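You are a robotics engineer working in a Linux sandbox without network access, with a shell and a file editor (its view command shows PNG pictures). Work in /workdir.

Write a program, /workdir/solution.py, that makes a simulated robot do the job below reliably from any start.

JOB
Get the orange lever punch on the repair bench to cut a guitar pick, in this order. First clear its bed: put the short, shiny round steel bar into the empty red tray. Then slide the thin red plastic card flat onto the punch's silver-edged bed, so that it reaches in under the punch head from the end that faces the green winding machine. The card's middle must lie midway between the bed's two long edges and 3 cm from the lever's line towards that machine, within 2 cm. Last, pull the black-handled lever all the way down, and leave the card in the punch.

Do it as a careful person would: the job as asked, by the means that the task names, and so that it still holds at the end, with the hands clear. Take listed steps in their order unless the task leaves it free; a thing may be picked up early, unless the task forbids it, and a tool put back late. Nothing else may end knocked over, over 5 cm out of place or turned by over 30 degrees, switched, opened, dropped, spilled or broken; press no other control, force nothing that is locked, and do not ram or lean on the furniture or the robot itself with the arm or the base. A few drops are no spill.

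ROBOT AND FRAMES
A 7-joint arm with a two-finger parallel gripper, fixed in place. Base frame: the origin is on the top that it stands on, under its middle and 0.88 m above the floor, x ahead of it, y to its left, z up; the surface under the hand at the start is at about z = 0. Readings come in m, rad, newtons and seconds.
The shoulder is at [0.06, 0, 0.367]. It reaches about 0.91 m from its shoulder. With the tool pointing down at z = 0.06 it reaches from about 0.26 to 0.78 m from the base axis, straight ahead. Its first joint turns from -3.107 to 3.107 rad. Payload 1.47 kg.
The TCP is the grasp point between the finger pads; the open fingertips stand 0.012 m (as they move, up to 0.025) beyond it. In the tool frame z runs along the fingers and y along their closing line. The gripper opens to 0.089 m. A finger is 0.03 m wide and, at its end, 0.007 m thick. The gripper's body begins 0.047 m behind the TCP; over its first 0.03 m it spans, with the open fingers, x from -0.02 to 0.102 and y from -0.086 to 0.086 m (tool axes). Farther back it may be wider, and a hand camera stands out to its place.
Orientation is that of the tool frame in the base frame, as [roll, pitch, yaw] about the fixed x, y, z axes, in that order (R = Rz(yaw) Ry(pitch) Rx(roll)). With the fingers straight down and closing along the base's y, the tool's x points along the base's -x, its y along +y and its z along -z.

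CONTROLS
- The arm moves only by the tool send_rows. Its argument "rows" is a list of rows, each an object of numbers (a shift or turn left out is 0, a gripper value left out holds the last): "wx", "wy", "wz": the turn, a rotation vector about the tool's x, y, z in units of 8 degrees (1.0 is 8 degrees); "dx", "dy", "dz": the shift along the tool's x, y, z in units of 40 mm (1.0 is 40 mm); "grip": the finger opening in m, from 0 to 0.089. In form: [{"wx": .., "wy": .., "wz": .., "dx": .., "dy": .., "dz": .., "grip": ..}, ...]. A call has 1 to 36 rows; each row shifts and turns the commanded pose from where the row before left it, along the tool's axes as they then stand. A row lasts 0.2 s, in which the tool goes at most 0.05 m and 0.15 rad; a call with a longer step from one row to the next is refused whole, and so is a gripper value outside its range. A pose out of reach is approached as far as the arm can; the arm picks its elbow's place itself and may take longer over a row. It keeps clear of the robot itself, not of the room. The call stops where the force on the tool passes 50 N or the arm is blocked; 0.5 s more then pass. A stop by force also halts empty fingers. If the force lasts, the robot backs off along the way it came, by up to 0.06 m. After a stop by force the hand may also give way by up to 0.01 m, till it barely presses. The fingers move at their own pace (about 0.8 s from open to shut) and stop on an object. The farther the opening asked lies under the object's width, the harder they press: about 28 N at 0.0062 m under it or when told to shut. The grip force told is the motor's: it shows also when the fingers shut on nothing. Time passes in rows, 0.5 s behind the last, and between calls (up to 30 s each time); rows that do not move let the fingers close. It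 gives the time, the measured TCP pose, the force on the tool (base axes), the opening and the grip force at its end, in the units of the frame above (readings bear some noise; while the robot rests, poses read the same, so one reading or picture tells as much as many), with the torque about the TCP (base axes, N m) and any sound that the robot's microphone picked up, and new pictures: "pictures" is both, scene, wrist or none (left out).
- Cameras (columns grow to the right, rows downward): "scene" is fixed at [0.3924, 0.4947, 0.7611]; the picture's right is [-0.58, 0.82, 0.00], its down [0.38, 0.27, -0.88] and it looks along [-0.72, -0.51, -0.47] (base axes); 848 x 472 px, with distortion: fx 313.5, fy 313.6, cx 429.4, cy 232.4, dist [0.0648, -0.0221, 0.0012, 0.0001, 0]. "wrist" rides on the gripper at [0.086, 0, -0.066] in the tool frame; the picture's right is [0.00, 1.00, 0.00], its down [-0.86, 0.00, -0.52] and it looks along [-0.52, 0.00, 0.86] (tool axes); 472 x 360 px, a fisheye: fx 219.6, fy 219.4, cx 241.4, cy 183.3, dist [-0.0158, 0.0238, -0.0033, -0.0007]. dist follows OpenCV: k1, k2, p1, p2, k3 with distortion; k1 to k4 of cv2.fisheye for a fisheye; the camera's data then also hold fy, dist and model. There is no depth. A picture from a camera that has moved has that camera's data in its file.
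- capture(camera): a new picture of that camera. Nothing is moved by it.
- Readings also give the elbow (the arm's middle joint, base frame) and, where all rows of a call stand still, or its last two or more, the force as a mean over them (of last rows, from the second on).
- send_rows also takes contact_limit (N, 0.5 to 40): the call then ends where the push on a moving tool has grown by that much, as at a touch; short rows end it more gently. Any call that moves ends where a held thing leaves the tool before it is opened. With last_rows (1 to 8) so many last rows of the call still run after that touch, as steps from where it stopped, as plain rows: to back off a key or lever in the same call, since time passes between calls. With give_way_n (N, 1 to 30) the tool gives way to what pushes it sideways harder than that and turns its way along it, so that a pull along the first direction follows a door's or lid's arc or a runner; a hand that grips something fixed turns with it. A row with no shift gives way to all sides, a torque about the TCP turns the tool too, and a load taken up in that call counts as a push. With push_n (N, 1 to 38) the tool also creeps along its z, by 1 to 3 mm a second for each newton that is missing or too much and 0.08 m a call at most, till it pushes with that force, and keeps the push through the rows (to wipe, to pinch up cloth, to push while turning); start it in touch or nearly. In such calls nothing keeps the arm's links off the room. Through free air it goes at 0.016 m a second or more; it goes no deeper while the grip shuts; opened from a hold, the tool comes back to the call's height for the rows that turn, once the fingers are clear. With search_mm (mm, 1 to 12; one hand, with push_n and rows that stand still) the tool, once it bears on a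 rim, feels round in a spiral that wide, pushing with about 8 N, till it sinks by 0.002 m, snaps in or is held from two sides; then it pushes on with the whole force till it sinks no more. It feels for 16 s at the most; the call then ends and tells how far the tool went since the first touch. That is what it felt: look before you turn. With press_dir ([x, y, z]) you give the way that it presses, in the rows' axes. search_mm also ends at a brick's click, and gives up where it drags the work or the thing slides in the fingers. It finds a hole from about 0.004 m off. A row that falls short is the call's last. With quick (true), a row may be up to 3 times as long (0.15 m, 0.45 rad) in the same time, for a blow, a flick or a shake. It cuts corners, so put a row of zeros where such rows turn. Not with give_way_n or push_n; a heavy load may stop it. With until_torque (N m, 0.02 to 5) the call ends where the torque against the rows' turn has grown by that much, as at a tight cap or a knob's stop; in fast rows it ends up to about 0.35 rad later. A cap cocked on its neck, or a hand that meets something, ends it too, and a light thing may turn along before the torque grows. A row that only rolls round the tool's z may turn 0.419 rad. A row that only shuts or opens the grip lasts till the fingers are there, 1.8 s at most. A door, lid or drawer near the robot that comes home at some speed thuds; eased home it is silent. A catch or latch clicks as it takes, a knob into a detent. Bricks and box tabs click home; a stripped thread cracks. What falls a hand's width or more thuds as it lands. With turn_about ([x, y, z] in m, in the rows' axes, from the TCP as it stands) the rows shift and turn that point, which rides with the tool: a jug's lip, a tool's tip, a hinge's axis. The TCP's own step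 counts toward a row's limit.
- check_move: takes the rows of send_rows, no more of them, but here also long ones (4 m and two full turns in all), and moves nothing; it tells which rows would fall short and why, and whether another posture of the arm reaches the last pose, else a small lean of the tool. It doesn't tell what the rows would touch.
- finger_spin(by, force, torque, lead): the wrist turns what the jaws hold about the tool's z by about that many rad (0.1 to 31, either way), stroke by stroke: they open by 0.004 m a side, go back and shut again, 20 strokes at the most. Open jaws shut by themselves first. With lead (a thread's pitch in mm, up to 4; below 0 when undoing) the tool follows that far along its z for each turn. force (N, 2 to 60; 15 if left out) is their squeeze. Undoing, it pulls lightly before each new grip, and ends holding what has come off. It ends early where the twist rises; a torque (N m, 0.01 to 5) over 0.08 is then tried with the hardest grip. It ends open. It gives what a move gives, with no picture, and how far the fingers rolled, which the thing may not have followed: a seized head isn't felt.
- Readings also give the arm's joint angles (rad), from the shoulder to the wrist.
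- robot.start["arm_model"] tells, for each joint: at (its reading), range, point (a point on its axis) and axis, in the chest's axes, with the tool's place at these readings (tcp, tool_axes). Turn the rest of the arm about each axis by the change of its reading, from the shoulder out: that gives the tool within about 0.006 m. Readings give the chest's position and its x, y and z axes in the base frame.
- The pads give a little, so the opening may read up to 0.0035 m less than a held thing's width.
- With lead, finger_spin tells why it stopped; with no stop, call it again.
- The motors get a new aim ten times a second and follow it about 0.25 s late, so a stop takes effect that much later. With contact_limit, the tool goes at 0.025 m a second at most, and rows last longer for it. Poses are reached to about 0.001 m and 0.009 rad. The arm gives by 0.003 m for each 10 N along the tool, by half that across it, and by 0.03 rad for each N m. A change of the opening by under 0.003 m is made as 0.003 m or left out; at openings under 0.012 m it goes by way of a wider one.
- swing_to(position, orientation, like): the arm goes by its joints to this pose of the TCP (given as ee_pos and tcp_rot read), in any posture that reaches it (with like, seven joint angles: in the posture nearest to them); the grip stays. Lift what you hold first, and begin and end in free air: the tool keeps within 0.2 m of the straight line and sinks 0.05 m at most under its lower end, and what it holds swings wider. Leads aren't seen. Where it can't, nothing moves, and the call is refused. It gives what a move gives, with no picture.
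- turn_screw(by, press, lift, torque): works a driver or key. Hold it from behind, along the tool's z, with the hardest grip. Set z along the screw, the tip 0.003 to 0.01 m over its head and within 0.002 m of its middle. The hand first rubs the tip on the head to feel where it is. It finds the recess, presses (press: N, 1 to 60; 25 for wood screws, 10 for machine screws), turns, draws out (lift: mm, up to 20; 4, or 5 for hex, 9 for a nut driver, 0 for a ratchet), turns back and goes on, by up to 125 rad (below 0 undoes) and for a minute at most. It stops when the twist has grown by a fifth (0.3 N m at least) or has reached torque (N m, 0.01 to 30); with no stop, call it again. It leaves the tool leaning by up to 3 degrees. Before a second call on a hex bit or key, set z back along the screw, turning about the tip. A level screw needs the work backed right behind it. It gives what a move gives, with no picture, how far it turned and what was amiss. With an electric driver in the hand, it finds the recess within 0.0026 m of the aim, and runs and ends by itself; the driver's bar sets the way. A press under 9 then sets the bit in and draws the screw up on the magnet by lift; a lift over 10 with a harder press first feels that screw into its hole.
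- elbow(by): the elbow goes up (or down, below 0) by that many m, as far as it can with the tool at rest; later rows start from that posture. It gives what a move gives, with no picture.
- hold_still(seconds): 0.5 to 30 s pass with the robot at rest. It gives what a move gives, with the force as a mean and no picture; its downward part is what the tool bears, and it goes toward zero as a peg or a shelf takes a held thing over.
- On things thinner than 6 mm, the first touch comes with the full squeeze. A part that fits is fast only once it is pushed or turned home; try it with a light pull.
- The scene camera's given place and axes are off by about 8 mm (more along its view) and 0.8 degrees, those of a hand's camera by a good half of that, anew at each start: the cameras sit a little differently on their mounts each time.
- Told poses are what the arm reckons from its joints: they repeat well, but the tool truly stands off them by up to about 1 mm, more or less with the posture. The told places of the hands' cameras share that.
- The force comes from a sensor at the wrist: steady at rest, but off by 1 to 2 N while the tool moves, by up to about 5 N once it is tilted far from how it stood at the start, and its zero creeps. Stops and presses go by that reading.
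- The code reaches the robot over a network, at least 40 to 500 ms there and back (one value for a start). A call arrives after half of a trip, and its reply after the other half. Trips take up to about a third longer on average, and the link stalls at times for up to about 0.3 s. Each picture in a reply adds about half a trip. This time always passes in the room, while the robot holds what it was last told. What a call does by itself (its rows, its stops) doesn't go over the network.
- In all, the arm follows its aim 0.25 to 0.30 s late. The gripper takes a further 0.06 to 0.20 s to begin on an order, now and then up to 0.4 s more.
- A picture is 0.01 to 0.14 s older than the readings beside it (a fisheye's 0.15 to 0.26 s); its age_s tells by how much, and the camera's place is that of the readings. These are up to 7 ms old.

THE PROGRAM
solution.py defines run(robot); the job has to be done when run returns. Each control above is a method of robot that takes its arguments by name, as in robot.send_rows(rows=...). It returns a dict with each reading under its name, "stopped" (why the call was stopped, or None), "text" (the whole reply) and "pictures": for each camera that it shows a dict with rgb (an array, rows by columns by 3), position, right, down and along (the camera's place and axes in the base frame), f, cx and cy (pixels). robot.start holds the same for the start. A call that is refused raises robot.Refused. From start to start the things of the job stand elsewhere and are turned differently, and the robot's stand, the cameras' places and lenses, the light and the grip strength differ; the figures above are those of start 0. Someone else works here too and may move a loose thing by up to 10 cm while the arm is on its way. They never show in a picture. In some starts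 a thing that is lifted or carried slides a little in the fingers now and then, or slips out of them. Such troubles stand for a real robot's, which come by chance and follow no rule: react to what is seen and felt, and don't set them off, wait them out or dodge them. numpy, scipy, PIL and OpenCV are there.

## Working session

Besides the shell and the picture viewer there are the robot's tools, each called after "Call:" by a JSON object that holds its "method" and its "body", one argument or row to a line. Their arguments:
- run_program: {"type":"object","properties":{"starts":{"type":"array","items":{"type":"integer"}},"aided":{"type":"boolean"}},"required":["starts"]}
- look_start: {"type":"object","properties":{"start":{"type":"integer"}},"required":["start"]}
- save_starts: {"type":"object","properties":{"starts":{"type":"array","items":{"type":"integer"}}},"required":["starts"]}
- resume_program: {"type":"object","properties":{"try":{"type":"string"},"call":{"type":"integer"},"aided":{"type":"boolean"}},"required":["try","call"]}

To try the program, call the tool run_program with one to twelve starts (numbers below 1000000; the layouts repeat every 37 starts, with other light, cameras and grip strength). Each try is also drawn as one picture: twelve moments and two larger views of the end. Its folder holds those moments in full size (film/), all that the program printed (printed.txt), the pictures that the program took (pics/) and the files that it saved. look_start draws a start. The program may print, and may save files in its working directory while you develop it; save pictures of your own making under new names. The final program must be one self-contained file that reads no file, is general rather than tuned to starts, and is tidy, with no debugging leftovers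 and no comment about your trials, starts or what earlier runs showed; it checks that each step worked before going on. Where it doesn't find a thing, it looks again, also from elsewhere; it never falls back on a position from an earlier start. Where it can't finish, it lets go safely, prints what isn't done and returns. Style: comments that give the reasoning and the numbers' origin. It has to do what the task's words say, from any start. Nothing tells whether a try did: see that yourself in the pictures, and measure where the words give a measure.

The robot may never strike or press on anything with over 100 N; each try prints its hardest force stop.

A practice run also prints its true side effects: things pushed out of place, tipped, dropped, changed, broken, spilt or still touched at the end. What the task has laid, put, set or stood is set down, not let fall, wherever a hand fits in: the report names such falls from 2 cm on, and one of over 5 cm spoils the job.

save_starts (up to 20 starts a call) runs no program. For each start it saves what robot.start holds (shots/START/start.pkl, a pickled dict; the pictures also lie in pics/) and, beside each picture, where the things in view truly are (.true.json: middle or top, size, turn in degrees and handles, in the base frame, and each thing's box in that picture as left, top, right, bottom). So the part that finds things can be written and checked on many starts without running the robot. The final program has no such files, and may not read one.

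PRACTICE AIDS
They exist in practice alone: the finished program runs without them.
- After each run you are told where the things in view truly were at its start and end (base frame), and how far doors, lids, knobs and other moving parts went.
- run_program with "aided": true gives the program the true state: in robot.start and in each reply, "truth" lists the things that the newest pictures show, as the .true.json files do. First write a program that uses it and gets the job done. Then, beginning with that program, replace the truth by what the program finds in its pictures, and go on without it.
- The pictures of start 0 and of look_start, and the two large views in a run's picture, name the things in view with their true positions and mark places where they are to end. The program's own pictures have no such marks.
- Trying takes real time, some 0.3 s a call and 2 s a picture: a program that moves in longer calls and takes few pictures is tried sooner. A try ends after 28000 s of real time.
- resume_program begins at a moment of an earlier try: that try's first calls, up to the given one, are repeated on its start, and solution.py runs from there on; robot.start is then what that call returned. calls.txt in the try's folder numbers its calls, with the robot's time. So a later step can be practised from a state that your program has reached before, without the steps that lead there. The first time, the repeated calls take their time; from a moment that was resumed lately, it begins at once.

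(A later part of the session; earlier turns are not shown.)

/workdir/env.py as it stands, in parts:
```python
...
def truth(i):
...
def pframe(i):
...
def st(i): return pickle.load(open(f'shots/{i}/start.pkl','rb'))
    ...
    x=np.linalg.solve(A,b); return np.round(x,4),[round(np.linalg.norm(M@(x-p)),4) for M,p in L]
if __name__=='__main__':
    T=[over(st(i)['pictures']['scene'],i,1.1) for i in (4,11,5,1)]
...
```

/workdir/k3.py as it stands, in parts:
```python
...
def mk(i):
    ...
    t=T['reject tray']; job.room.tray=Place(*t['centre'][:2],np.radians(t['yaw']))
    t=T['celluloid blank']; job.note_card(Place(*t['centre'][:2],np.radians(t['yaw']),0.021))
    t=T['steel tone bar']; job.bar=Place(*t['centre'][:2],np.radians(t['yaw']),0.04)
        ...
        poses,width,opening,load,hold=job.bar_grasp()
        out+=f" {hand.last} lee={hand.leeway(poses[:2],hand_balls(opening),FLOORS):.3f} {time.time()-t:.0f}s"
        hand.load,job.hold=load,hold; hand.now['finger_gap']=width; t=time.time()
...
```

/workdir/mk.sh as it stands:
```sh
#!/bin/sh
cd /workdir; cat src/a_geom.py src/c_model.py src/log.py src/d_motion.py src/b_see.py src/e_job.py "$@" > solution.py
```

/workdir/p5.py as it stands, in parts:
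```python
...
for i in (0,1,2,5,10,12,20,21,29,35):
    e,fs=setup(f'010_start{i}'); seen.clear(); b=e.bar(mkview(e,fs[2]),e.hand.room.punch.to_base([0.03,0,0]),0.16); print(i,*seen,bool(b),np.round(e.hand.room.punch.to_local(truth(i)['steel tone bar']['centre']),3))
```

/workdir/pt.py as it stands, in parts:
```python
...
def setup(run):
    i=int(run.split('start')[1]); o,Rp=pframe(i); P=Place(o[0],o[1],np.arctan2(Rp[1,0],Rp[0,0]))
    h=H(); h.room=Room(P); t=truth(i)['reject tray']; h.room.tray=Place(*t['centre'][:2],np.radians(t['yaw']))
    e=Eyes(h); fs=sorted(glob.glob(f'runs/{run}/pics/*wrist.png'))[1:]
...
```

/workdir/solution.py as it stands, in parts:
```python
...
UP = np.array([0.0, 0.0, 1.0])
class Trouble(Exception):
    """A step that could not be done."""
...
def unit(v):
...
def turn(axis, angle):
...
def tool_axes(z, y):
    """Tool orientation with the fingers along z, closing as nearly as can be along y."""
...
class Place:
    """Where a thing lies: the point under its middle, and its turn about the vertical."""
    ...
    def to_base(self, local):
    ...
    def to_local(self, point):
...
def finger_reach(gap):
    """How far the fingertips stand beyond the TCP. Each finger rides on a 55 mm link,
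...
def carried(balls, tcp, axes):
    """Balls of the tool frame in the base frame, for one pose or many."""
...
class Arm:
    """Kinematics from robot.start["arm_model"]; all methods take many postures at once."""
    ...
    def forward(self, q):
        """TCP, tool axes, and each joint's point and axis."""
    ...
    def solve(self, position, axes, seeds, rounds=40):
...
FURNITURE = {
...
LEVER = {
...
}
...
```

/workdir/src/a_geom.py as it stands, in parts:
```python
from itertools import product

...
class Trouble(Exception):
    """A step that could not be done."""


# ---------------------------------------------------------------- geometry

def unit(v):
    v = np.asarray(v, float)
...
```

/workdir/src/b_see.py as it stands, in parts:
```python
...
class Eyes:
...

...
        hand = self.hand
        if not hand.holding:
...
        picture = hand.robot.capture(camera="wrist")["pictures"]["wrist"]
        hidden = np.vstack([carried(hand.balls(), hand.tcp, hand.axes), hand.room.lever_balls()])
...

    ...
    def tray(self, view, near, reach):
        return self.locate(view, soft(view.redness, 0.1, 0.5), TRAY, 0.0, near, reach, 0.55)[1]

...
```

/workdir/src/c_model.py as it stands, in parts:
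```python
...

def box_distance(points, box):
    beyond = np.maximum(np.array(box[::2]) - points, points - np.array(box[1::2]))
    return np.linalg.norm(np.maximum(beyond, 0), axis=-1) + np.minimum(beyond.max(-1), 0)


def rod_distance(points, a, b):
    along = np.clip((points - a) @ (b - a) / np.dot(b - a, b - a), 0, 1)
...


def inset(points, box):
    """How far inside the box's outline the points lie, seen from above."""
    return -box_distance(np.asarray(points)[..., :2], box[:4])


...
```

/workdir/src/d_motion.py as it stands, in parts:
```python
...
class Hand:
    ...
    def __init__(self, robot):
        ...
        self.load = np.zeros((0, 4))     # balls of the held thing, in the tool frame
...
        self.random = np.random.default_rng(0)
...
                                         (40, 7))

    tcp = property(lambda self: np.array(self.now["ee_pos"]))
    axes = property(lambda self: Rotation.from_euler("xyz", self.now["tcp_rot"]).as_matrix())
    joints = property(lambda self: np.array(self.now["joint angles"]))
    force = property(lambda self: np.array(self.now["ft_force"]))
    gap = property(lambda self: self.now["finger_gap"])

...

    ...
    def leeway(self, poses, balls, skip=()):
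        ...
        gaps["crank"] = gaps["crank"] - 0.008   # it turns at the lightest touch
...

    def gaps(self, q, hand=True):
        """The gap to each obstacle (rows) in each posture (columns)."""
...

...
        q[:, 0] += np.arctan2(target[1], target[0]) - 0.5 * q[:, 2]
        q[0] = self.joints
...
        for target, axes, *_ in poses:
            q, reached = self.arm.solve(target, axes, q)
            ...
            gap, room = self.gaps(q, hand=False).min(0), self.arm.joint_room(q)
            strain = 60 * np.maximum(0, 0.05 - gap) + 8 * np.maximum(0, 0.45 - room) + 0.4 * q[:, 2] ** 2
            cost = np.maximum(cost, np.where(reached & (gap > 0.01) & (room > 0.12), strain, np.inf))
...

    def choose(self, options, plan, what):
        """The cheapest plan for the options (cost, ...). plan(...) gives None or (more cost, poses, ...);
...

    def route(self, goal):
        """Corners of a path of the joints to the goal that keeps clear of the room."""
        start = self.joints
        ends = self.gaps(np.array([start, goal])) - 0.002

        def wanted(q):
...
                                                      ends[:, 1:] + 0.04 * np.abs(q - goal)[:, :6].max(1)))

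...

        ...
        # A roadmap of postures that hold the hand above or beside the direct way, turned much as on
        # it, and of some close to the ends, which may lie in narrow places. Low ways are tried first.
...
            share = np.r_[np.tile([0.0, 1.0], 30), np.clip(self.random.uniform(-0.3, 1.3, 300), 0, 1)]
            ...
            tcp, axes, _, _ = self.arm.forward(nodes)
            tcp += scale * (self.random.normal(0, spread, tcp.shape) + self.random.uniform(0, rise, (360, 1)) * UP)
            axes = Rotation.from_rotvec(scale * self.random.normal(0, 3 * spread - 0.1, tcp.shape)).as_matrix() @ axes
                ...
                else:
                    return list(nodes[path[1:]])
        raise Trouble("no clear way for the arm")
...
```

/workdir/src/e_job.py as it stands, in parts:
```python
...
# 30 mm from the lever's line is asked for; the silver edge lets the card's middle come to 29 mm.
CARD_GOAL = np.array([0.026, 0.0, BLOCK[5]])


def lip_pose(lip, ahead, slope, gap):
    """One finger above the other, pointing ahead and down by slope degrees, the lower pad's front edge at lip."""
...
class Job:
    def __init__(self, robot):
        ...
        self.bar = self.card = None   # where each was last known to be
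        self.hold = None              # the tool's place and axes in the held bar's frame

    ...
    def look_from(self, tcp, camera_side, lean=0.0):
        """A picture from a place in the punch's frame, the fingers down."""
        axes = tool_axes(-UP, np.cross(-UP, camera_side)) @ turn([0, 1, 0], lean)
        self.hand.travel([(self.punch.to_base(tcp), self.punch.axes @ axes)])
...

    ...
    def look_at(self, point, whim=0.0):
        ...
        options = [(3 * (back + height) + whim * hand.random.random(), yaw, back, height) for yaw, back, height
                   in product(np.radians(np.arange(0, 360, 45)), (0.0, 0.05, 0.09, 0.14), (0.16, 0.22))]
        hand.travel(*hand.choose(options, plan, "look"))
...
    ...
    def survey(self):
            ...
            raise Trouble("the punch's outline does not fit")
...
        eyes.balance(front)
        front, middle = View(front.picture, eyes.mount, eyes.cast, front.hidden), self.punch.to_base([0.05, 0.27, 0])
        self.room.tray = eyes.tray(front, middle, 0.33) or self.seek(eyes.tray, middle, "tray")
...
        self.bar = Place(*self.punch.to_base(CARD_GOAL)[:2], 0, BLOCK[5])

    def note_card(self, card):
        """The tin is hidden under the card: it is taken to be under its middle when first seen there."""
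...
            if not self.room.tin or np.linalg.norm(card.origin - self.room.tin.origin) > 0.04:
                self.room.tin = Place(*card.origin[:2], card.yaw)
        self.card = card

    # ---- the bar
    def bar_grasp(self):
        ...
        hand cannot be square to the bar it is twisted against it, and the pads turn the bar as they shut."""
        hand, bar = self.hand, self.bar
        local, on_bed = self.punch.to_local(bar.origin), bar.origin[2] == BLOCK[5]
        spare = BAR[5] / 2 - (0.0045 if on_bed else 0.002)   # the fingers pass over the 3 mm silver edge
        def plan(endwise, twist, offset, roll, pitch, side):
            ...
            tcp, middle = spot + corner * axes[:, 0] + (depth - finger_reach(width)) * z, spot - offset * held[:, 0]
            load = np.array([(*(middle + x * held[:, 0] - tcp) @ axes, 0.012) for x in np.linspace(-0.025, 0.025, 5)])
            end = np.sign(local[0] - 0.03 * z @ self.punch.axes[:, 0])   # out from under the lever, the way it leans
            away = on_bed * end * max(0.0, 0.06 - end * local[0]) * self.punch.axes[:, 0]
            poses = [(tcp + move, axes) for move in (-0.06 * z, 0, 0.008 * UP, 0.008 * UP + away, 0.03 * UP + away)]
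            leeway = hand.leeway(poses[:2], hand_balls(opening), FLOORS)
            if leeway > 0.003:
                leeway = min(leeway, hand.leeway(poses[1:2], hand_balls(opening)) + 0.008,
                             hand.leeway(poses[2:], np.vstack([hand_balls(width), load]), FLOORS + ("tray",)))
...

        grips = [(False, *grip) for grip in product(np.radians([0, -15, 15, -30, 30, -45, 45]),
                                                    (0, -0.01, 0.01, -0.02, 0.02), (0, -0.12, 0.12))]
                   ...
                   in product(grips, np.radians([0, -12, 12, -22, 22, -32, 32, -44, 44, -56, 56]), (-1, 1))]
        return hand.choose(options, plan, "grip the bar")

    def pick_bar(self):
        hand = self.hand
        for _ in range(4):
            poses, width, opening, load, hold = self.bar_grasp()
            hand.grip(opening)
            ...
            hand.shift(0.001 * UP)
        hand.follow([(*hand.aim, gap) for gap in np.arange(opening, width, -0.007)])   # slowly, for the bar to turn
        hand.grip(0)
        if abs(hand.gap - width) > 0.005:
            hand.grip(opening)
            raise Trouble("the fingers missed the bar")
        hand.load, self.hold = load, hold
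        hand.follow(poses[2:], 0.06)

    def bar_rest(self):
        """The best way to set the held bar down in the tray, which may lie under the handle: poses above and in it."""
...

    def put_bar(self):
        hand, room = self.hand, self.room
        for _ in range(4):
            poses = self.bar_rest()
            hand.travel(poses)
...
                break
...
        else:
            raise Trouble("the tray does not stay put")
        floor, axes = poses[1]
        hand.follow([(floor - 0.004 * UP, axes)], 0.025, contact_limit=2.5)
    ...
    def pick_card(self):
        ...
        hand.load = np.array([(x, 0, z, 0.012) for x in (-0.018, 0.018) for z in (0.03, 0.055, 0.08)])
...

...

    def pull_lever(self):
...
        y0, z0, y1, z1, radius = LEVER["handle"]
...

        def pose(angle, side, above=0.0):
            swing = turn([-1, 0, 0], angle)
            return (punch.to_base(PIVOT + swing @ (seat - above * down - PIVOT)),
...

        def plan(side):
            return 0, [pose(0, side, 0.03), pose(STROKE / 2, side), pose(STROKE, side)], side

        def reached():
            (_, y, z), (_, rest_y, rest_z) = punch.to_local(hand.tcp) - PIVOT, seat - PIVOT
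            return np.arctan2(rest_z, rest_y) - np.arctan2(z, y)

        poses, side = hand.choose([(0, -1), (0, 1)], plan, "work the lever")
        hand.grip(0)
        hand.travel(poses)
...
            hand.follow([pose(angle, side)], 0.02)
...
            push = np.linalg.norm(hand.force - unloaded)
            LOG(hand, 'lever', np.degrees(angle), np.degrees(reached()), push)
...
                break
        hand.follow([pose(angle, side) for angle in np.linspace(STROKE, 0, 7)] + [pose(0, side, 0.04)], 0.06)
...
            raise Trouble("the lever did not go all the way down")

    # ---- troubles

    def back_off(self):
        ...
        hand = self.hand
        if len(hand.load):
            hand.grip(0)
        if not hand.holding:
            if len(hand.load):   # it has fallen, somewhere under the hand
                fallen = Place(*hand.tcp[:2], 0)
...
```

```bash
cd /workdir && python - <<'E'
def sub(s,a,b,n=1):
    assert s.count(a)>=1,a
    return s.replace(a,b)
def cut(s,a,b,new):
    i=s.index(a); j=s.index(b,i) if b else len(s); return s[:i]+new+s[j:]
s=open('src/d_motion.py').read()
s=sub(s,'''        self.random = np.random.default_rng(0)
''','''        self.margin = 0.04               # kept from things on long moves, until the room is well measured
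        self.random = np.random.default_rng(0)
        # Elbow-up seeds keep the arm in one family of postures through the job.
        self.seeds = self.random.uniform([-1.0, -0.2, -1.2, 1.6, -1.2, 0.9, -2.8], [1.0, 1.1, 1.2, 2.5, 1.2, 1.8, 2.8],
                                         (40, 7))
''')
s=cut(s,'    def posture(self','        for target, axes, *_ in poses:','''    def posture(self, poses):
        """The posture for the first pose from which the others follow best, and its cost (inf if none)."""
        target, q = poses[0][0] - self.arm.points[0], self.seeds.copy()
        q[:, 0] += np.arctan2(target[1], target[0]) - 0.5 * q[:, 2]
        q[0] = self.joints
        first, cost = None, np.zeros(len(q))
''')
s=sub(s,'''"""35 mm from everything, but near the ends little more than the ends themselves have."""
            return np.minimum(0.035, np.minimum(ends[:, :1] + 0.04 * np.abs(q - start)[:, :6].max(1),
                                                ends[:, 1:] + 0.04 * np.abs(q - goal)[:, :6].max(1)))''',
'''"""The margin from everything, but near the ends little more than the ends themselves have."""
            return np.minimum(self.margin, np.minimum(ends[:, :1] + 0.04 * np.abs(q - start)[:, :6].max(1),
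                                                      ends[:, 1:] + 0.04 * np.abs(q - goal)[:, :6].max(1)))''')
s=sub(s,"for spread in (0.04, 0.08, 0.12, 0.12):","for spread, rise in ((0.04, 0.06), (0.04, 0.15), (0.06, 0.25), (0.08, 0.25), (0.12, 0.25), (0.12, 0.35)):")
s=sub(s,"self.random.uniform(0, 0.25, (360, 1))","self.random.uniform(0, rise, (360, 1))")
s=sub(s,"""it, and of some close to the ends, which may lie in narrow places. Edges are checked only
        # when a shortest path wants them.""","""it, and of some close to the ends, which may lie in narrow places. Low ways are tried first.
        # Edges are checked only when a shortest path wants them.""")
s=sub(s,'''        return min(gap.min() for name, gap in gaps.items() if name not in skip and name != "odds and ends")''',
'''        # The fingers work where the room is known; the body and the camera stay above the rest.
        body = carried(balls[balls[:, 2] < -0.07], *between(poses, 1))
        gaps["odds and ends"] = body[..., 2] - body[..., 3] - FURNITURE["odds and ends"][5] + 0.004
        return min(gap.min(initial=1) for name, gap in gaps.items() if name not in skip)''')
open('src/d_motion.py','w').write(s)

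s=open('src/b_see.py').read()
s=sub(s,'''        picture = hand.robot.capture''','''        if not hand.holding:
            hand.grip(max(hand.opening, wide * 0.08))
        picture = hand.robot.capture''')
s=sub(s,'''    def view(self):
''','''    def view(self, wide=False):
        """A picture from where the hand is; with wide, empty fingers first open out of its way."""
''')
s=sub(s,"TRAY, 0.0, near, reach, 0.65)","TRAY, 0.0, near, reach, 0.55)")
open('src/b_see.py','w').write(s)

s=open('src/e_job.py').read()
s=sub(s,'''        self.hand.grip(0.08)
        return self.eyes.view()''','''        return self.eyes.view(wide=True)''')
s=sub(s,"in the punch's frame, the open fingers down and out of its way.","in the punch's frame, the fingers down.")
s=sub(s,'''        hand.grip(0.08)
        return self.eyes.view()''','''        return self.eyes.view(wide=True)''')
s=sub(s,"(0.0, 0.05, 0.09), (0.16, 0.22))]","(0.0, 0.05, 0.09, 0.14), (0.16, 0.22))]")
s=sub(s,"        eyes.mount = mount\n","        eyes.mount, hand.margin = mount, 0.025\n")
s=cut(s,'    def put_bar(self','        floor, axes = poses[1]','''    def put_bar(self):
        hand, room = self.hand, self.room
        for _ in range(4):
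            poses = self.bar_rest()
            hand.travel(poses)
            if self.eyes.tray_unmoved(self.eyes.view()):
                break
            room.tray = self.seek(self.eyes.tray, room.tray.origin, "tray")
        else:
            raise Trouble("the tray does not stay put")
''')
s=sub(s,'''        self.note_card(self.seek(self.eyes.card, (self.card or self.punch).origin, "card"))
        for _ in range(4):''','''        for _ in range(4):''')
s=sub(s,'''        self.note_card(eyes.card(front, middle, 0.33))
''','''        self.note_card(eyes.card(front, middle, 0.33) or self.seek(eyes.card, middle, "card"))
''')
s=sub(s,"        if card and card.origin[2] == TIN[5]:","        if card.origin[2] == TIN[5]:")
s=sub(s,"        self.card = card or self.card\n","        self.card = card\n")
s=sub(s,"hand.follow([lip(0.02, 0.07, 19, 0)], 0.06)","hand.follow([lip(0.02, 0.06, 19, 0), lip(0.02, 0.12, 42, 0)], 0.06)")
s=cut(s,'    def pull_lever(self','    # ---- troubles','''    def pull_lever(self):
        """Bear down on the handle with the shut fingertips across it: its spring is too strong for a grip's friction."""
        hand, punch = self.hand, self.punch
        y0, z0, y1, z1, radius = LEVER["handle"]
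        along, down = unit([0, y1 - y0, z1 - z0]), unit([0, z1 - z0, y0 - y1])
        seat = np.array([0, y0 + y1, z0 + z1]) / 2 + 0.005 * along - (radius + finger_reach(0)) * down

        def pose(angle, side, above=0.0):
            swing = turn([-1, 0, 0], angle)
            return (punch.to_base(PIVOT + swing @ (seat - above * down - PIVOT)),
                    punch.axes @ swing @ tool_axes(down, side * along))

        def plan(side):
            return 0, [pose(0, side, 0.03), pose(STROKE / 2, side), pose(STROKE, side)], side

        def reached():
            (_, y, z), (_, rest_y, rest_z) = punch.to_local(hand.tcp) - PIVOT, seat - PIVOT
            return np.arctan2(rest_z, rest_y) - np.arctan2(z, y)

        poses, side = hand.choose([(0, -1), (0, 1)], plan, "work the lever")
        hand.grip(0)
        hand.travel(poses)
        unloaded, angles = hand.force, []
        hand.follow([pose(angle, side) for angle in np.linspace(0, STROKE - 0.05, 8)], 0.04)
        # The arm gives under the load, so it goes on in steps of 2 mm (7 N against a stop) until the
        # lever has not followed two of them, or the push nears the robot's limit of 50 N.
        for angle in STROKE - 0.05 + 0.008 * np.arange(1, 20):
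            hand.follow([pose(angle, side)], 0.02)
            angles.append(reached())
            push = np.linalg.norm(hand.force - unloaded)
            LOG(hand, 'lever', np.degrees(angle), np.degrees(reached()), push)
            if push > 41 or (len(angles) > 2 and angles[-1] - angles[-3] < 0.005):
                break
        hand.follow([pose(angle, side) for angle in np.linspace(STROKE, 0, 7)] + [pose(0, side, 0.04)], 0.06)
        if angles[-1] < STROKE - 0.05 or push < 8:   # the head meets the card a little short of the lever's own stop
            raise Trouble("the lever did not go all the way down")

''')
s=sub(s,'''        if not hand.holding:
            if len(hand.load):''','''        if len(hand.load):
            hand.grip(0)
        if not hand.holding:
            if len(hand.load):''')
open('src/e_job.py','w').write(s)
E
./mk.sh; cat > fake.py <<'E'
"""Kinematic stand-in: runs the whole plan with true places, no physics."""
exec(open('solution.py').read())
from env import st,pframe,truth
import time
class Fake:
    class Refused(Exception): pass
    def __init__(s,i):
        s.start=st(i); s.arm=Arm(s.start); s.q=np.array(s.start['joint angles']); s.width=0; s.gap=0.088; s.swings=0; s.high=0; s.short=0; s.least=(1,'')
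        t,a,_,_=s.arm.forward(s.q); s.p,s.R=t[0],a[0]
    def reply(s,stopped=None):
        return {'ee_pos':s.p,'tcp_rot':Rotation.from_matrix(s.R).as_euler('xyz'),'joint angles':s.q,'ft_force':[0,0,0],'finger_gap':max(s.gap,s.width),'stopped':stopped,'clock':0,'text':''}
    def swing_to(s,position,orientation,like):
        s.q=np.array(like); s.p=np.array(position); s.R=Rotation.from_euler('xyz',orientation).as_matrix(); s.swings+=1
        if s.width>0.01: s.high=max(s.high,s.p[2])
        return s.reply()
    def send_rows(s,rows,**k):
        for r in rows:
            s.p=s.p+s.R@np.array([r.get(n,0) for n in ('dx','dy','dz')])*0.04
            s.R=s.R@Rotation.from_rotvec(np.array([r.get(n,0) for n in ('wx','wy','wz')])*np.radians(8)).as_matrix(); s.gap=r['grip']
            q,ok=s.arm.solve(s.p,s.R,s.q); s.q=q[0]; s.short+=not ok[0]
            g=s.job.room.gaps(s.arm.balls(q)); n=min(g,key=lambda n:g[n].min()); s.least=min(s.least,(round(float(g[n].min()),3),n))
        return s.reply()
def go(i,verbose=False):
    r=Fake(i); job=r.job=Job(r); hand=job.hand; o,Rp=pframe(i); P=Place(o[0],o[1],np.arctan2(Rp[1,0],Rp[0,0])); hand.room=Room(P); T=truth(i); out=[]
    def at(n,z): return Place(*T[n]['centre'][:2],np.radians(T[n]['yaw']),z)
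    e=job.eyes; e.view=lambda wide=False:(hand.grip(0.08) if wide and not hand.holding else None)
    e.bar=lambda *a:job.bar; e.card=lambda *a:job.card; e.tray_unmoved=lambda v:True
    grasp=job.bar_grasp
    def g2():
        res=grasp(); job.w=res[1]; return res
    job.bar_grasp=g2; grip=hand.grip
    def grip2(o):
        r.width=job.w if o==0 else 0; grip(o)
    hand.grip=grip2; job.w=0
    job.drag=lambda poses:hand.follow(poses+[(poses[-1][0]+0.012*UP,poses[-1][1])])
    def survey():
        hand.grip(0.04); job.overview(); job.bed_view(-1); job.bed_view(1); hand.margin=0.025
        job.room.tray=at('reject tray',0); job.note_card(at('celluloid blank',0.021)); job.bar=at('steel tone bar',0.04)
    def card(): job.w=0.0011; job.pick_card()
    def lever():
        job.w=0
        try: job.pull_lever()
        except Trouble as t:
            if 'all the way' not in str(t): raise
    for name,f in (('S',survey),('look',job.bar_in_tray),('pick',job.pick_bar),('put',job.put_bar),('chk',job.bar_in_tray),('card',card),('lay',job.lay_card),('see',job.bed_view),('lever',lever),('see',job.bed_view),('end',job.overview)):
        n=r.swings; t=time.time()
        try: f()
        except Trouble as t: out.append(f'{name}: !!! {t}'); break
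        out.append(f'{name}{r.swings-n}')
    return ' '.join(out)+f' high {r.high:.2f} short {r.short} {r.least}'
if __name__=='__main__':
    def LOG(*a): pass
    for i in map(int,sys.argv[1:]):
        t=time.time(); print(i,go(i),f'{time.time()-t:.0f}s',flush=True)
E
cat > par.sh <<'E'
#!/bin/sh
export OMP_NUM_THREADS=1 OPENBLAS_NUM_THREADS=1
python $1 $(seq 0 18) > v/o1.txt 2>&1 & python $1 $(seq 19 36) > v/o2.txt 2>&1; wait; cat v/o1.txt v/o2.txt
E
chmod +x par.sh; ./par.sh fake.py
```

```text
0 S7 look1 pick2 put3 chk1 card4 lay3 see1 lever1 see1 end1 high 0.11 short 0 (0.037, 'window sill') 20s
1 S7 look1 pick2 put8 chk7 card4 lay3 see1 lever1 see1 end1 high 0.15 short 0 (0.037, 'window sill') 22s
2 S7 look1 pick2 put5 chk4 card4 lay3 see1 lever1 see1 end1 high 0.19 short 0 (0.037, 'window sill') 13s
3 S7 look1 pick2 put3 chk1 card4 lay4 see1 lever1 see1 end1 high 0.19 short 0 (0.036, 'window sill') 22s
4 S6 look1 pick2 put3 chk1 card5 lay3 see1 lever1 see1 end1 high 0.12 short 0 (0.037, 'window sill') 19s
5 S7 look1 pick2 put6 chk1 card7 lay3 see1 lever1 see1 end1 high 0.18 short 0 (0.033, 'handle') 17s
6 S6 look1 pick2 put3 chk3 card4 lay3 see1 lever1 see1 end1 high 0.16 short 0 (0.037, 'window sill') 17s
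7 S6 look1 pick1 put5 chk4 card4 lay4 see1 lever1 see1 end1 high 0.14 short 0 (0.037, 'window sill') 22s
8 S7 look1 pick2 put3 chk2 card4 lay4 see1 lever1 see1 end1 high 0.15 short 0 (0.037, 'window sill') 20s
9 S7 look1 pick2 put2 chk1 card4 lay4 see1 lever1 see1 end1 high 0.22 short 0 (0.037, 'window sill') 22s
10 S8 look1 pick2 put2 chk2 card4 lay4 see1 lever1 see1 end1 high 0.15 short 0 (0.037, 'window sill') 21s
11 S8 look1 pick2 put3 chk2 card4 lay4 see1 lever1 see1 end1 high 0.12 short 0 (0.034, 'handle') 26s
12 S7 look1 pick2 put3 chk1 card5 lay3 see1 lever1 see1 end1 high 0.16 short 0 (0.037, 'window sill') 18s
13 S8 look1 pick2 put3 chk1 card4 lay4 see1 lever1 see1 end1 high 0.18 short 0 (0.037, 'window sill') 22s
14 S7 look1 pick2 put: !!! no room to set the bar into the tray high 0.00 short 0 (0.079, 'window sill') 5s
15 S7 look1 pick2 put3 chk1 card4 lay4 see1 lever1 see1 end1 high 0.17 short 0 (0.036, 'window sill') 19s
16 S7 look1 pick2 put3 chk2 card4 lay4 see1 lever1 see1 end1 high 0.15 short 0 (0.037, 'window sill') 15s
17 S6 look1 pick2 put2 chk1 card4 lay3 see1 lever1 see1 end1 high 0.16 short 0 (0.037, 'window sill') 16s
18 S6 look1 pick2 put7 chk7 card5 lay4 see1 lever1 see1 end1 high 0.24 short 0 (0.037, 'window sill') 39s
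19 S7 look1 pick2 put: !!! no clear way for the arm high 0.00 short 0 (0.061, 'window sill') 12s
20 S7 look1 pick2 put4 chk1 card5 lay4 see1 lever1 see1 end1 high 0.29 short 0 (0.036, 'window sill') 30s
21 S6 look1 pick2 put: !!! no clear way for the arm high 0.00 short 0 (0.05, 'window sill') 8s
22 S7 look1 pick2 put5 chk4 card5 lay4 see1 lever1 see1 end1 high 0.13 short 0 (0.036, 'window sill') 15s
23 S7 look1 pick1 put7 chk5 card5 lay4 see1 lever1 see1 end1 high 0.17 short 0 (0.037, 'window sill') 22s
24 S8 look1 pick2 put5 chk3 card4 lay4 see1 lever1 see1 end1 high 0.13 short 0 (0.034, 'handle') 20s
25 S7 look1 pick2 put3 chk1 card5 lay4 see1 lever1 see1 end1 high 0.17 short 0 (0.037, 'window sill') 21s
26 S6 look1 pick2 put3 chk2 card4 lay4 see1 lever1 see1 end1 high 0.14 short 0 (0.037, 'window sill') 20s
27 S6 look1 pick2 put6 chk5 card4 lay4 see1 lever1 see1 end1 high 0.14 short 0 (0.037, 'window sill') 21s
28 S7 look1 pick2 put6 chk: !!! no clear way for the arm high 0.31 short 0 (0.037, 'handle') 28s
29 S7 look1 pick2 put2 chk1 card5 lay3 see1 lever1 see1 end1 high 0.14 short 0 (0.037, 'window sill') 24s
30 S7 look1 pick2 put3 chk3 card5 lay4 see1 lever1 see1 end1 high 0.16 short 0 (0.036, 'window sill') 25s
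31 S6 look1 pick2 put3 chk2 card4 lay3 see1 lever1 see1 end1 high 0.15 short 0 (0.028, 'handle') 18s
32 S7 look1 pick2 put3 chk1 card4 lay4 see1 lever1 see1 end1 high 0.14 short 0 (0.037, 'window sill') 22s
33 S7 look1 pick2 put: !!! no clear way for the arm high 0.00 short 0 (0.05, 'window sill') 7s
34 S7 look1 pick2 put7 chk5 card4 lay4 see1 lever1 see1 end1 high 0.18 short 0 (0.036, 'window sill') 25s
35 S7 look1 pick1 put: !!! no clear way for the arm high 0.00 short 0 (0.081, 'handle') 14s
36 S6 look1 pick2 put3 chk2 card4 lay3 see1 lever1 see1 end1 high 0.12 short 0 (0.037, 'window sill') 16s
```

```bash
cd /workdir && cat > f2.py <<'E'
import fake; from fake import *
fake.LOG=lambda *a:None
route=Hand.route
def r2(self,goal):
    try: return route(self,goal)
    except Trouble:
        names=list(self.room.gaps(self.arm.balls(goal)))
        for q in (self.joints,goal):
            g=self.gaps(q)[:,0]; t,a,_,_=self.arm.forward(q); P=self.room.punch
            print('   ',np.round(q,2),np.round(P.to_local(t[0]),3),'x',np.round(a[0][:,0]@P.axes,2),'z',np.round(a[0][:,2]@P.axes,2),[(names[k],round(float(g[k]),3)) for k in np.argsort(g)[:5]])
        raise
Hand.route=r2
for i in map(int,sys.argv[1:]): print(i,go(i))
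E
export OMP_NUM_THREADS=1; python f2.py 19 21 33 > v/o1.txt & python f2.py 35 28 > v/o2.txt; wait; cat v/o1.txt v/o2.txt
```

```text
    [-0.92  0.6  -0.09  1.9  -0.27  0.73 -0.57] [ 0.073 -0.032  0.104] x [ 0.95 -0.23 -0.21] z [-0.23 -0.07 -0.97] [('column', 0.014), ('crank', 0.023), ('bed', 0.028), ('window sill', 0.032), ('lever arm', 0.032)]
    [-0.    0.29 -0.61  2.61 -0.09  0.39 -1.39] [0.077 0.208 0.083] x [ 0.62  0.76 -0.21] z [-0.19 -0.11 -0.98] [('odds and ends', 0.017), ('handle', 0.025), ('tray', 0.034), ('bench', 0.047), ('foot', 0.077)]
19 S7 look1 pick2 put: !!! no clear way for the arm high 0.00 short 0 (0.061, 'window sill')
    [-0.91  0.61 -0.13  1.89 -0.39  0.85 -0.56] [ 0.075 -0.034  0.105] x [ 0.91 -0.19 -0.37] z [-0.39 -0.05 -0.92] [('column', 0.01), ('crank', 0.016), ('bed', 0.028), ('window sill', 0.029), ('lever arm', 0.032)]
    [-0.74  0.13  0.04  2.75 -0.29  0.64 -0.39] [0.037 0.27  0.085] x [ 0.93 -0.02 -0.37] z [-0.37  0.09 -0.92] [('odds and ends', 0.017), ('tray', 0.024), ('stand', 0.034), ('handle', 0.038), ('bench', 0.047)]
21 S6 look1 pick2 put: !!! no clear way for the arm high 0.00 short 0 (0.05, 'window sill')
    [-0.    0.56 -0.18  1.98 -0.08  0.76 -0.76] [ 0.067 -0.027  0.102] x [ 0.97 -0.12 -0.21] z [-0.21  0.03 -0.98] [('window sill', 0.017), ('column', 0.018), ('crank', 0.023), ('bed', 0.028), ('punch head', 0.033)]
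    [0.51 0.1  0.02 2.81 0.02 0.44 0.04] [0.053 0.334 0.081] x [ 0.93 -0.3  -0.21] z [-0.2   0.06 -0.98] [('odds and ends', 0.017), ('tray', 0.024), ('bench', 0.047), ('stand', 0.093), ('handle', 0.096)]
33 S7 look1 pick2 put: !!! no clear way for the arm high 0.00 short 0 (0.05, 'window sill')
    [-1.22  0.38 -0.03  2.31  0.03  0.46 -1.33] [0.06  0.008 0.099] x [1.   0.05 0.  ] z [ 0. -0. -1.] [('punch head', 0.017), ('bed', 0.028), ('column', 0.028), ('lever rod', 0.028), ('lever arm', 0.03)]
    [-1.04  0.06 -0.19  2.91 -2.15  0.27 -1.93] [0.003 0.209 0.077] x [-0.95  0.31 -0.  ] z [-0.12 -0.37 -0.92] [('handle', 0.006), ('odds and ends', 0.017), ('tray', 0.024), ('stand', 0.027), ('bench', 0.047)]
35 S7 look1 pick1 put: !!! no clear way for the arm high 0.00 short 0 (0.081, 'handle')
    [-1.29  0.14  0.26  2.82  2.35  0.23  0.29] [-0.041  0.208  0.074] x [-0.8   0.44 -0.4 ] z [ 0.35 -0.19 -0.92] [('handle', 0.014), ('stand', 0.016), ('odds and ends', 0.026), ('tray', 0.026), ('bench', 0.056)]
    [-0.85 -0.04  0.09  2.63  0.01  0.55 -0.77] [0.083 0.189 0.164] x [ 1. -0. -0.] z [-0.  0. -1.] [('handle', 0.036), ('lever rod', 0.065), ('odds and ends', 0.119), ('tray', 0.119), ('lever arm', 0.13)]
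28 S7 look1 pick2 put6 chk: !!! no clear way for the arm high 0.31 short 0 (0.037, 'handle')
```

```bash
cd /workdir && cat > ed.py <<'E'
class F:
    def __init__(s,p): s.p=p
    def __enter__(s): s.s=open(s.p).read(); return s
    def __exit__(s,t,*a):
        if t is None: open(s.p,'w').write(s.s)
    def sub(s,a,b):
        assert s.s.count(a)>=1,a
        s.s=s.s.replace(a,b)
    def cut(s,a,b,new):
        i=s.s.index(a); j=s.s.index(b,i) if b else len(s.s); s.s=s.s[:i]+new+s.s[j:]
E
python - <<'E'
from ed import F
with F('src/d_motion.py') as f:
    f.cut("        # The fingers work where the room is known;","    def gaps(self, q",'''        return min(gap.min() for name, gap in gaps.items() if name not in skip and name != "odds and ends")

''')
    f.sub("+ 0.4 * q[:, 2] ** 2","+ 0.4 * (q[:, 2] ** 2 + q[:, 4] ** 2)")
    f.sub("return np.minimum(self.margin, np.minimum(ends[:, :1] + 0.04 * np.abs(q - start)[:, :6].max(1),\n                                                      ends",
          "return np.minimum(margin, np.minimum(ends[:, :1] + 0.04 * np.abs(q - start)[:, :6].max(1),\n                                                 ends")
    f.sub("        start = self.joints\n","        start, margin = self.joints, self.margin\n")
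    f.sub("for spread, rise in ((0.04, 0.06), (0.04, 0.15), (0.06, 0.25), (0.08, 0.25), (0.12, 0.25), (0.12, 0.35)):\n",
          "for spread, rise, less in ((0.04, 0.06, 0), (0.04, 0.15, 0), (0.035, 0.06, 0.008), (0.06, 0.25, 0),\n"
          "                                   (0.06, 0.2, 0.008), (0.035, 0.1, 0.014), (0.08, 0.25, 0.014), (0.12, 0.3, 0.014)):\n"
          "            margin = self.margin - less\n")
with F('src/c_model.py') as f:
    f.sub('''    "odds and ends"''','''    "sponge": (0.16, 0.24, 0.165, 0.275, 0.0, 0.033),
    "dauber and dish": (0.13, 0.30, 0.46, 0.53, 0.0, 0.06),
    "odds and ends"''')
with F('src/e_job.py') as f:
    f.cut("    def bar_rest(self","    def put_bar(self",'''    def bar_rest(self, hold):
        """The best way to set the held bar down in the tray, which may lie under the handle:
        its cost, and the poses above and in the tray."""
        hand, tray = self.hand, self.room.tray
        balls = np.vstack([hand_balls(hold.width + 0.010), hold.balls])

        def plan(yaw, roll, x, y, slant):
            bar_axes = turn(UP, tray.yaw + yaw) @ turn([1, 0, 0], roll)
            tcp, axes = tray.to_base([x, y, TRAY_WALL + BAR[5] / 2]) + bar_axes @ hold.tcp, bar_axes @ hold.axes
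            # A rolled finger may come to the floor before the bar does, and leave it a few mm to fall.
            fall = max(0, TRAY_WALL - 0.002 - (carried(balls, tcp, axes) @ [0, 0, 1, -1]).min())
            tcp += fall * UP
            poses = [(tcp + 0.045 * (UP - slant * axes[:, 2] * [1, 1, 0]), axes), (tcp, axes)]
            if fall < 0.01 and (leeway := hand.leeway(poses, balls, ("bench",))) > 0.004:
                return 0.5 * (1 + axes[2, 2]) + 60 * fall + 80 * max(0, 0.014 - leeway), poses

        options = [(0.5 * abs(roll) + 4 * np.hypot(x, y) + 0.1 * slant, yaw, roll, x, y, slant)
                   for yaw, roll, x, y, slant in product(np.radians(np.arange(0, 360, 15)), np.arange(-4, 5) * 0.2,
                                                         (0, -0.018, 0.018), (0, -0.018, 0.018), (0, 1))]
        return hand.choose(options, plan)

''')
    f.sub('''            poses = self.bar_rest()
''','''            _, poses = self.bar_rest(self.hold) or fail("no room to set the bar into the tray")
''')
    f.cut("            load = np.array([(*(middle + x","            end = np.sign",'''            load = np.array([(*(middle + x * held[:, 0] - tcp) @ axes, 0.012) for x in np.linspace(-0.025, 0.025, 5)])
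            hold = Hold((tcp - middle) @ held, held.T @ axes, width, load)
''')
    f.cut("                if leeway > 0.003:\n                    return (80","        grips = [(False",'''                if leeway > 0.003 and hand.posture(poses)[1] < np.inf:
                    key = endwise or (offset, roll, pitch, side)   # held by its ends it can be put down at any pitch
                    if key not in rests:
                        rests[key] = (self.bar_rest(hold) or [np.inf])[0]
                    cost = 80 * (max(0, spare - depth) + max(0, 0.010 - leeway)) + max(0, rests[key] - 1.2)
                    return cost, poses, opening, hold

''')
    f.sub("        hand, bar = self.hand, self.bar\n        local,","        hand, bar, rests = self.hand, self.bar, {}\n        local,")
    f.sub('hand.choose(options, plan, "grip the bar")','hand.choose(options, plan)')
    f.sub("poses, width, opening, load, hold = self.bar_grasp()",'_, poses, opening, hold = self.bar_grasp() or fail("no room to grip the bar")')
    f.sub("np.arange(opening, width, -0.007)","np.arange(opening, hold.width, -0.007)")
    f.sub("abs(hand.gap - width)","abs(hand.gap - hold.width)")
    f.sub("hand.load, self.hold = load, hold","hand.load, self.hold = hold.balls, hold")
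    f.sub('hand.travel(*hand.choose(options, plan, "look"))','hand.travel((hand.choose(options, plan) or fail("no room to look"))[1])')
    f.sub('poses, side = hand.choose([(0, -1), (0, 1)], plan, "work the lever")','_, poses, side = hand.choose([(0, -1), (0, 1)], plan) or fail("no room to work the lever")')
    f.sub("CARD_GOAL = np.array([0.026, 0.0, BLOCK[5]])\n","""CARD_GOAL = np.array([0.026, 0.0, BLOCK[5]])
# A grip on the bar: the tool's place and axes in the bar's frame, the gap, and the bar as balls in the tool's.
Hold = namedtuple("Hold", "tcp axes width balls")
""")
    f.sub("self.hold = None              # the tool's place and axes in the held bar's frame","self.hold = None")
with F('src/d_motion.py') as f:
    f.cut("    def choose(self","    def route(self",'''    def choose(self, options, plan):
        """The cheapest plan (cost, poses, ...) for the options (cost, ...), or None. plan(...) gives None or
        a plan, to whose cost the option's and the posture's are added. Options are tried while they can win."""
        best, tried = None, 0
        for cost, *option in sorted(options, key=lambda option: option[0]):
            least = best[0] if best else np.inf
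            if cost > least or tried >= (25 if best else 80):
                break
            more, *result = plan(*option) or (np.inf,)
            if cost + more < least:
                cost, tried = cost + more + self.posture(result[0])[1], tried + 1
                if cost < least:
                    best = (cost, *result)
                    chosen = option # LOG
        if best: LOG(self, 'choose', plan.__qualname__[4:12], best[0], *chosen)
        return best

''')
with F('src/a_geom.py') as f:
    f.sub("from itertools","from collections import namedtuple\nfrom itertools")
    f.sub('''    """A step that could not be done."""
''','''    """A step that could not be done."""


def fail(reason):
    raise Trouble(reason)
''')
with F('fake.py') as f:
    f.sub("job.w=res[1]","job.w=res[3].width if res else 0")
    f.sub("    def LOG(*a): pass","    def LOG(h,w,*a):\n        if w=='choose' and a[0].startswith('bar'): C[a[0]]=' '.join(f'{float(x):.2g}' for x in a[1:])\n    C={}")
    f.sub("print(i,go(i),","print(i,go(i),*[f'[{c}]' for c in C.values()],")
    f.sub("out.append(f'{name}{r.swings-n}')","out.append(f'{name}{r.swings-n}' if r.swings-n>4 and name not in ('S','card') else '')")
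    f.sub("return ' '.join(out)+f' high {r.high:.2f} short {r.short} {r.least}'","return ' '.join(filter(None,out))+f' high {r.high:.2f}'+(f' short {r.short} {r.least}' if r.short or r.least[0]<0.025 else '')")
E
./mk.sh; ./par.sh fake.py
```

```text
Still running in the background as job /tmp/bash_jobs.1000/2541c4836197 (pid 3069).
```

```bash
cd /workdir && cat v/o1.txt v/o2.txt; ps aux | grep fake.py | head -3
```

```text
0  high 0.11 [0.8 1.3 0 0 0 0] [1.1 0 -0.52 0.01 0 0.38 -1] 162s
1 lay5 high 0.12 [0.6 3.4 0 0 0 0] [1.7 0 -0.79 0 0 0.56 -1] 124s
2  high 0.15 [1.8 0 -0.2 0 0.018 0] [1.5 1 0.21 0 0 0.21 -1] 131s
3  high 0.19 [0.4 0 0 0 0 0] [1.4 0 0.79 0.02 0 0.21 -1] 34s
4 lay5 high 0.13 [0.17 0 0 0 0 0] [0.75 0 0.26 0.02 0 0 -1] 59s
5 lay5 high 0.09 [0.49 2.4 -0.2 0 0 0] [1.2 0 0 0 0 0.56 -1] 67s
6  high 0.16 [0.79 0 -0.2 0 0 0] [2.4 1 -0.21 0 0 0.56 1] 38s
7  high 0.12 [0.25 3.1 0 0 0 0] [1.2 0 -0.79 0 0 -0.38 1] 100s
8  high 0.14 [2 3.1 -0.8 0 0.018 0] [1.6 1 0 0 0 0 1] 171s
9  high 0.15 [0.21 3.1 0 0 0 0] [1.4 0 -0.79 0.02 0 0.21 -1] 122s
10  high 0.12 [0.96 3.1 -0.4 0 0 0] [0.78 1 0 0 0 0 1] 43s
19  high 0.15 [0.49 3.1 -0.2 0 0 0] [2 0 0.79 -0.02 0.12 -0.21 1] 39s
20  high 0.12 [1.1 3.1 0 0 0 0] [1.2 0 -0.79 0.01 0 0.21 -1] 178s
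21  high 0.16 [1.2 4.7 -0.2 0 0 0] [2.4 0 0.79 -0.02 0.12 -0.38 1] 36s
22  high 0.14 [1.3 1.6 0 0.018 0 0] [0.62 0 0 0.02 0 0 -1] 52s
23 lay5 high 0.11 [0.69 0 0 0 0 0] [2.3 0 -0.79 0.01 0 0.77 1] 84s
24  high 0.15 [0.83 0 0 0 0 0] [2 0 -0.79 -0.01 0 -0.77 1] 198s
25 lay5 high 0.17 [0.19 0.52 0 0 0 0] [0.85 0 -0.79 0 0 0.21 -1] 131s
26  high 0.14 [1.4 3.1 -0.4 0 0 1] [0.95 1 0 0 0 0 1] 79s
27 lay5 high 0.12 [0.99 0.52 -0.2 0.018 0 0] [2 0 -0.79 -0.01 0 -0.77 1] 133s
28  high 0.16 [2 0 -0.8 0 0 1] [1.5 1 0 0 0 0 1] 182s
agent     3075  0.0  0.1   5260  4112 ?        S    22:49   0:00 /bin/sh ./par.sh fake.py
```

```bash
cd /workdir && kill -- -$(cat /tmp/bash_jobs.1000/2541c4836197/pid); python - <<'E'
from ed import F
with F('src/e_job.py') as f:
    f.cut("                if leeway > 0.003 and hand.posture(poses)","        grips = [(False",'''                if leeway > 0.003:
                    return 80 * (max(0, spare - depth) + max(0, 0.010 - leeway)), poses, opening, hold

''')
    f.sub("hand, bar, rests = self.hand, self.bar, {}","hand, bar = self.hand, self.bar")
with F('src/c_model.py') as f:
    f.cut("def box_distance","def rod_distance",'''def box_distance(points, box):
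    beyond = np.maximum(np.asarray(box)[..., ::2] - points, points - np.asarray(box)[..., 1::2])
    return np.sqrt((np.maximum(beyond, 0) ** 2).sum(-1)) + np.minimum(beyond.max(-1), 0)


''')
E
./mk.sh; cat > f3.py <<'E'
import fake,cProfile,pstats; from fake import *
fake.LOG=lambda *a:None
cProfile.run('print(go(8))','v/prof'); pstats.Stats('v/prof').sort_stats('cumtime').print_stats(22)
E
OMP_NUM_THREADS=1 python f3.py | cut -c1-130 | tail -26
```

```text
   ncalls  tottime  percall  cumtime  percall filename:lineno(function)
        1    0.000    0.000   30.777   30.777 {built-in method builtins.exec}
        1    0.000    0.000   30.777   30.777 <string>:1(<module>)
        1    0.000    0.000   30.776   30.776 /workdir/fake.py:23(go)
       14    0.002    0.000   24.818    1.773 <string>:444(travel)
       14    0.557    0.040   24.380    1.741 <string>:394(route)
     9795    0.910    0.000   20.638    0.002 <string>:218(gaps)
     4643    0.114    0.000   20.638    0.004 <string>:355(gaps)
     4558    0.065    0.000   20.430    0.004 <string>:404(clear)
   166352    4.048    0.000   15.860    0.000 <string>:193(box_distance)
        1    0.000    0.000   14.753   14.753 /workdir/fake.py:39(card)
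        1    0.000    0.000   14.753   14.753 <string>:935(pick_card)
        2    0.000    0.000   14.697    7.348 <string>:921(face_card)
   781314   12.980    0.000   12.980    0.000 {method 'reduce' of 'numpy.ufunc' objects}
        1    0.000    0.000    9.126    9.126 <string>:967(lay_card)
   182676    0.074    0.000    8.260    0.000 {method 'max' of 'numpy.ndarray' objects}
        5    0.013    0.003    5.677    1.135 <string>:377(choose)
     4964    0.024    0.000    4.572    0.001 <string>:349(leeway)
        1    0.000    0.000    3.967    3.967 <string>:867(put_bar)
        1    0.008    0.008    3.835    3.835 <string>:846(bar_rest)
     3888    0.057    0.000    3.753    0.001 <string>:852(plan)
   166352    0.069    0.000    3.423    0.000 {method 'sum' of 'numpy.ndarray' objects}
```

```bash
cd /workdir && python - <<'E'
from ed import F
with F('src/c_model.py') as f:
    f.cut("def box_distance","def rod_distance",'''def box_distance(points, box):
    beyond = [np.abs(points[..., axis] - (low + high) / 2) - (high - low) / 2
              for axis, (low, high) in enumerate(zip(box[::2], box[1::2]))]
    return np.sqrt(sum(np.maximum(part, 0) ** 2 for part in beyond)) + np.minimum(np.maximum.reduce(beyond), 0)


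''')
    f.sub("box_distance(np.asarray(points)[..., :2], box[:4])","box_distance(np.asarray(points), box[:4])")
with F('src/d_motion.py') as f:
    f.cut("        for spread, rise, less in","            margin = self.margin - less",'''        rounds = [(0.04, 0.06, 0)] if self.holding else []
        rounds += [(0.05, 0.18, 0), (0.07, 0.25, 0), (0.035, 0.08, 0.008), (0.06, 0.2, 0.008),
                   (0.035, 0.1, 0.014), (0.08, 0.25, 0.014), (0.12, 0.3, 0.014)]
        for spread, rise, less in rounds:
''')
    f.sub("Low ways are tried first.\n        # Edges are checked only when a shortest path wants them.","Low ways come first for a held\n        # thing, narrow ones last. Edges are checked only when a shortest path wants them.")
    f.sub("                    return list(nodes[path[1:]])","                    LOG(self, 'route', spread, rise, less, len(checked))\n                    return list(nodes[path[1:]])")
with F('fake.py') as f:
    f.sub("    def LOG(h,w,*a):\n","    def LOG(h,w,*a):\n        if w=='route' and a[2]: print(f'(-{a[2]})',end='')\n")
E
./mk.sh; time ./par.sh fake.py
```

```text
0  high 0.13 [1.1 0 -0.52 0.01 0 0.21 -1] [1.9 1.6 0 0 0 0] 9s
1 put: !!! no clear way for the arm high 0.00 [1.1 1 0.21 0 0 0.21 -1] [3 2.9 -0.4 0 0.018 0] 15s
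2  high 0.15 [1.2 1 0.21 0 0 0.21 -1] [1.8 0 -0.2 0 0.018 0] 9s
(-0.014)3  high 0.31 [1.4 0 0.79 0.02 0 0.21 -1] [0.4 0 0 0 0 0] 18s
4  high 0.13 [0.75 0 0.26 0.02 0 0 -1] [0.17 0 0 0 0 0] 9s
5  high 0.15 [0.74 0 0.26 0.02 0 0 -1] [3 1.6 -0.2 0 0 0] 7s
6  high 0.16 [2.4 1 -0.21 0 0 0.56 1] [0.79 0 -0.2 0 0 0] 11s
(-0.008)7  high 0.09 [0.63 1 0 0 0 0 1] [2.3 0.52 0.2 0 0 0] 11s
8  high 0.14 [0.78 1 0 0 0 0 1] [2 3.1 -0.8 0 0.018 0] 10s
(-0.008)(-0.008)9  high 0.14 [1.4 0 -0.79 0.02 0 0.21 -1] [0.21 3.1 0 0 0 0] 14s
10  high 0.12 [0.78 1 0 0 0 0 1] [0.96 3.1 -0.4 0 0 0] 10s
11 lay5 high 0.15 [0.84 0 0.79 -0.02 0 0 1] [2 4.5 -0.4 0 0 1] 11s
(-0.014)12  high 0.14 [0.79 1 0 0 0 0 1] [2.2 0.26 -0.2 0 0 0] 13s
13  high 0.18 [0.78 0 -0.79 0 0 0.21 -1] [0.37 2.4 0 -0.018 0 0] 10s
14  high 0.17 [0.78 1 0 0 0 0 1] [2.4 3.1 -0.6 0 0 1] 10s
15  high 0.17 [0.74 1 0 0 0 -0.21 1] [0.91 0 0 0 0 0] 9s
16  high 0.16 [0.78 1 0 0 0 0 1] [0.86 0 0 0 0.018 0] 8s
17  high 0.14 [0.79 1 0 0 0 0 1] [1.8 0 -0.2 0 0 0] 8s
18  high 0.16 [0.78 1 0 0 0 0 1] [2.1 0 -0.8 0 0 1] 10s
(-0.008)19  high 0.14 [2 0 0.79 -0.02 0.12 -0.21 1] [0.49 3.1 -0.2 0 0 0] 13s
(-0.014)20 lay5 high 0.27 [1.2 0 -0.79 0.01 0 0.21 -1] [1.1 3.1 0 0 0 0] 17s
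(-0.014)(-0.008)(-0.014)21  high 0.16 [2.4 0 0.79 -0.02 0.12 -0.38 1] [1.2 4.7 -0.2 0 0 0] 19s
(-0.014)22  high 0.14 [0.37 0 0.26 0.01 0 0 -1] [1.5 2.9 0 0 0 0] 14s
23  high 0.14 [0.65 1 0 0 0 0.21 -1] [3.5 0 -0.2 0 0.018 0] 13s
24  high 0.11 [0.78 1 0 0 0 0 1] [2.8 3.1 -0.6 0 0 1] 10s
25  high 0.17 [0.85 0 -0.79 0 0 0.21 -1] [0.19 0.52 0 0 0 0] 9s
26  high 0.14 [0.78 1 0 0 0 0 1] [1.4 3.1 -0.4 0 0 1] 9s
27 put6 high 0.13 [0.78 1 0 0 0 0 1] [3.2 0 0.6 0 0 1] 11s
28  high 0.16 [0.78 1 0 0 0 0 1] [2 0 -0.8 0 0 1] 9s
29  high 0.11 [1.3 0 -0.79 0.01 0 0.21 -1] [2.1 0 0 0 0 0] 10s
(-0.014)30  high 0.16 [0.5 0 -0.26 0.01 0 0 -1] [1.1 0 0 0 0 0] 14s
31  high 0.12 [0.78 1 0 0 0 0 1] [2.5 3.1 -0.6 0 0 0] 10s
32  high 0.18 [0.78 1 0 0 0 0 1] [0.53 3.1 0 0 0 0] 10s
(-0.008)(-0.008)33  high 0.17 [0.98 0 0.79 0.01 0 0.21 -1] [1.4 1.3 0 0 0 0] 13s
(-0.014)34 put7 chk5 lay5 high 0.12 [0.79 1 0 0 0 0 1] [4.9 6 -0.4 0 0 1] 20s
(-0.008)35 put6 chk6 high 0.13 [0.11 0 0 0 0 0 1] [4 4.5 0.4 0 0 0] 14s
36  high 0.12 [0.75 0 -0.79 0 0 -0.21 1] [0.75 2.4 0.2 0 0 0] 8s
real	3m43.430s
user	7m1.002s
sys	0m0.693s
```

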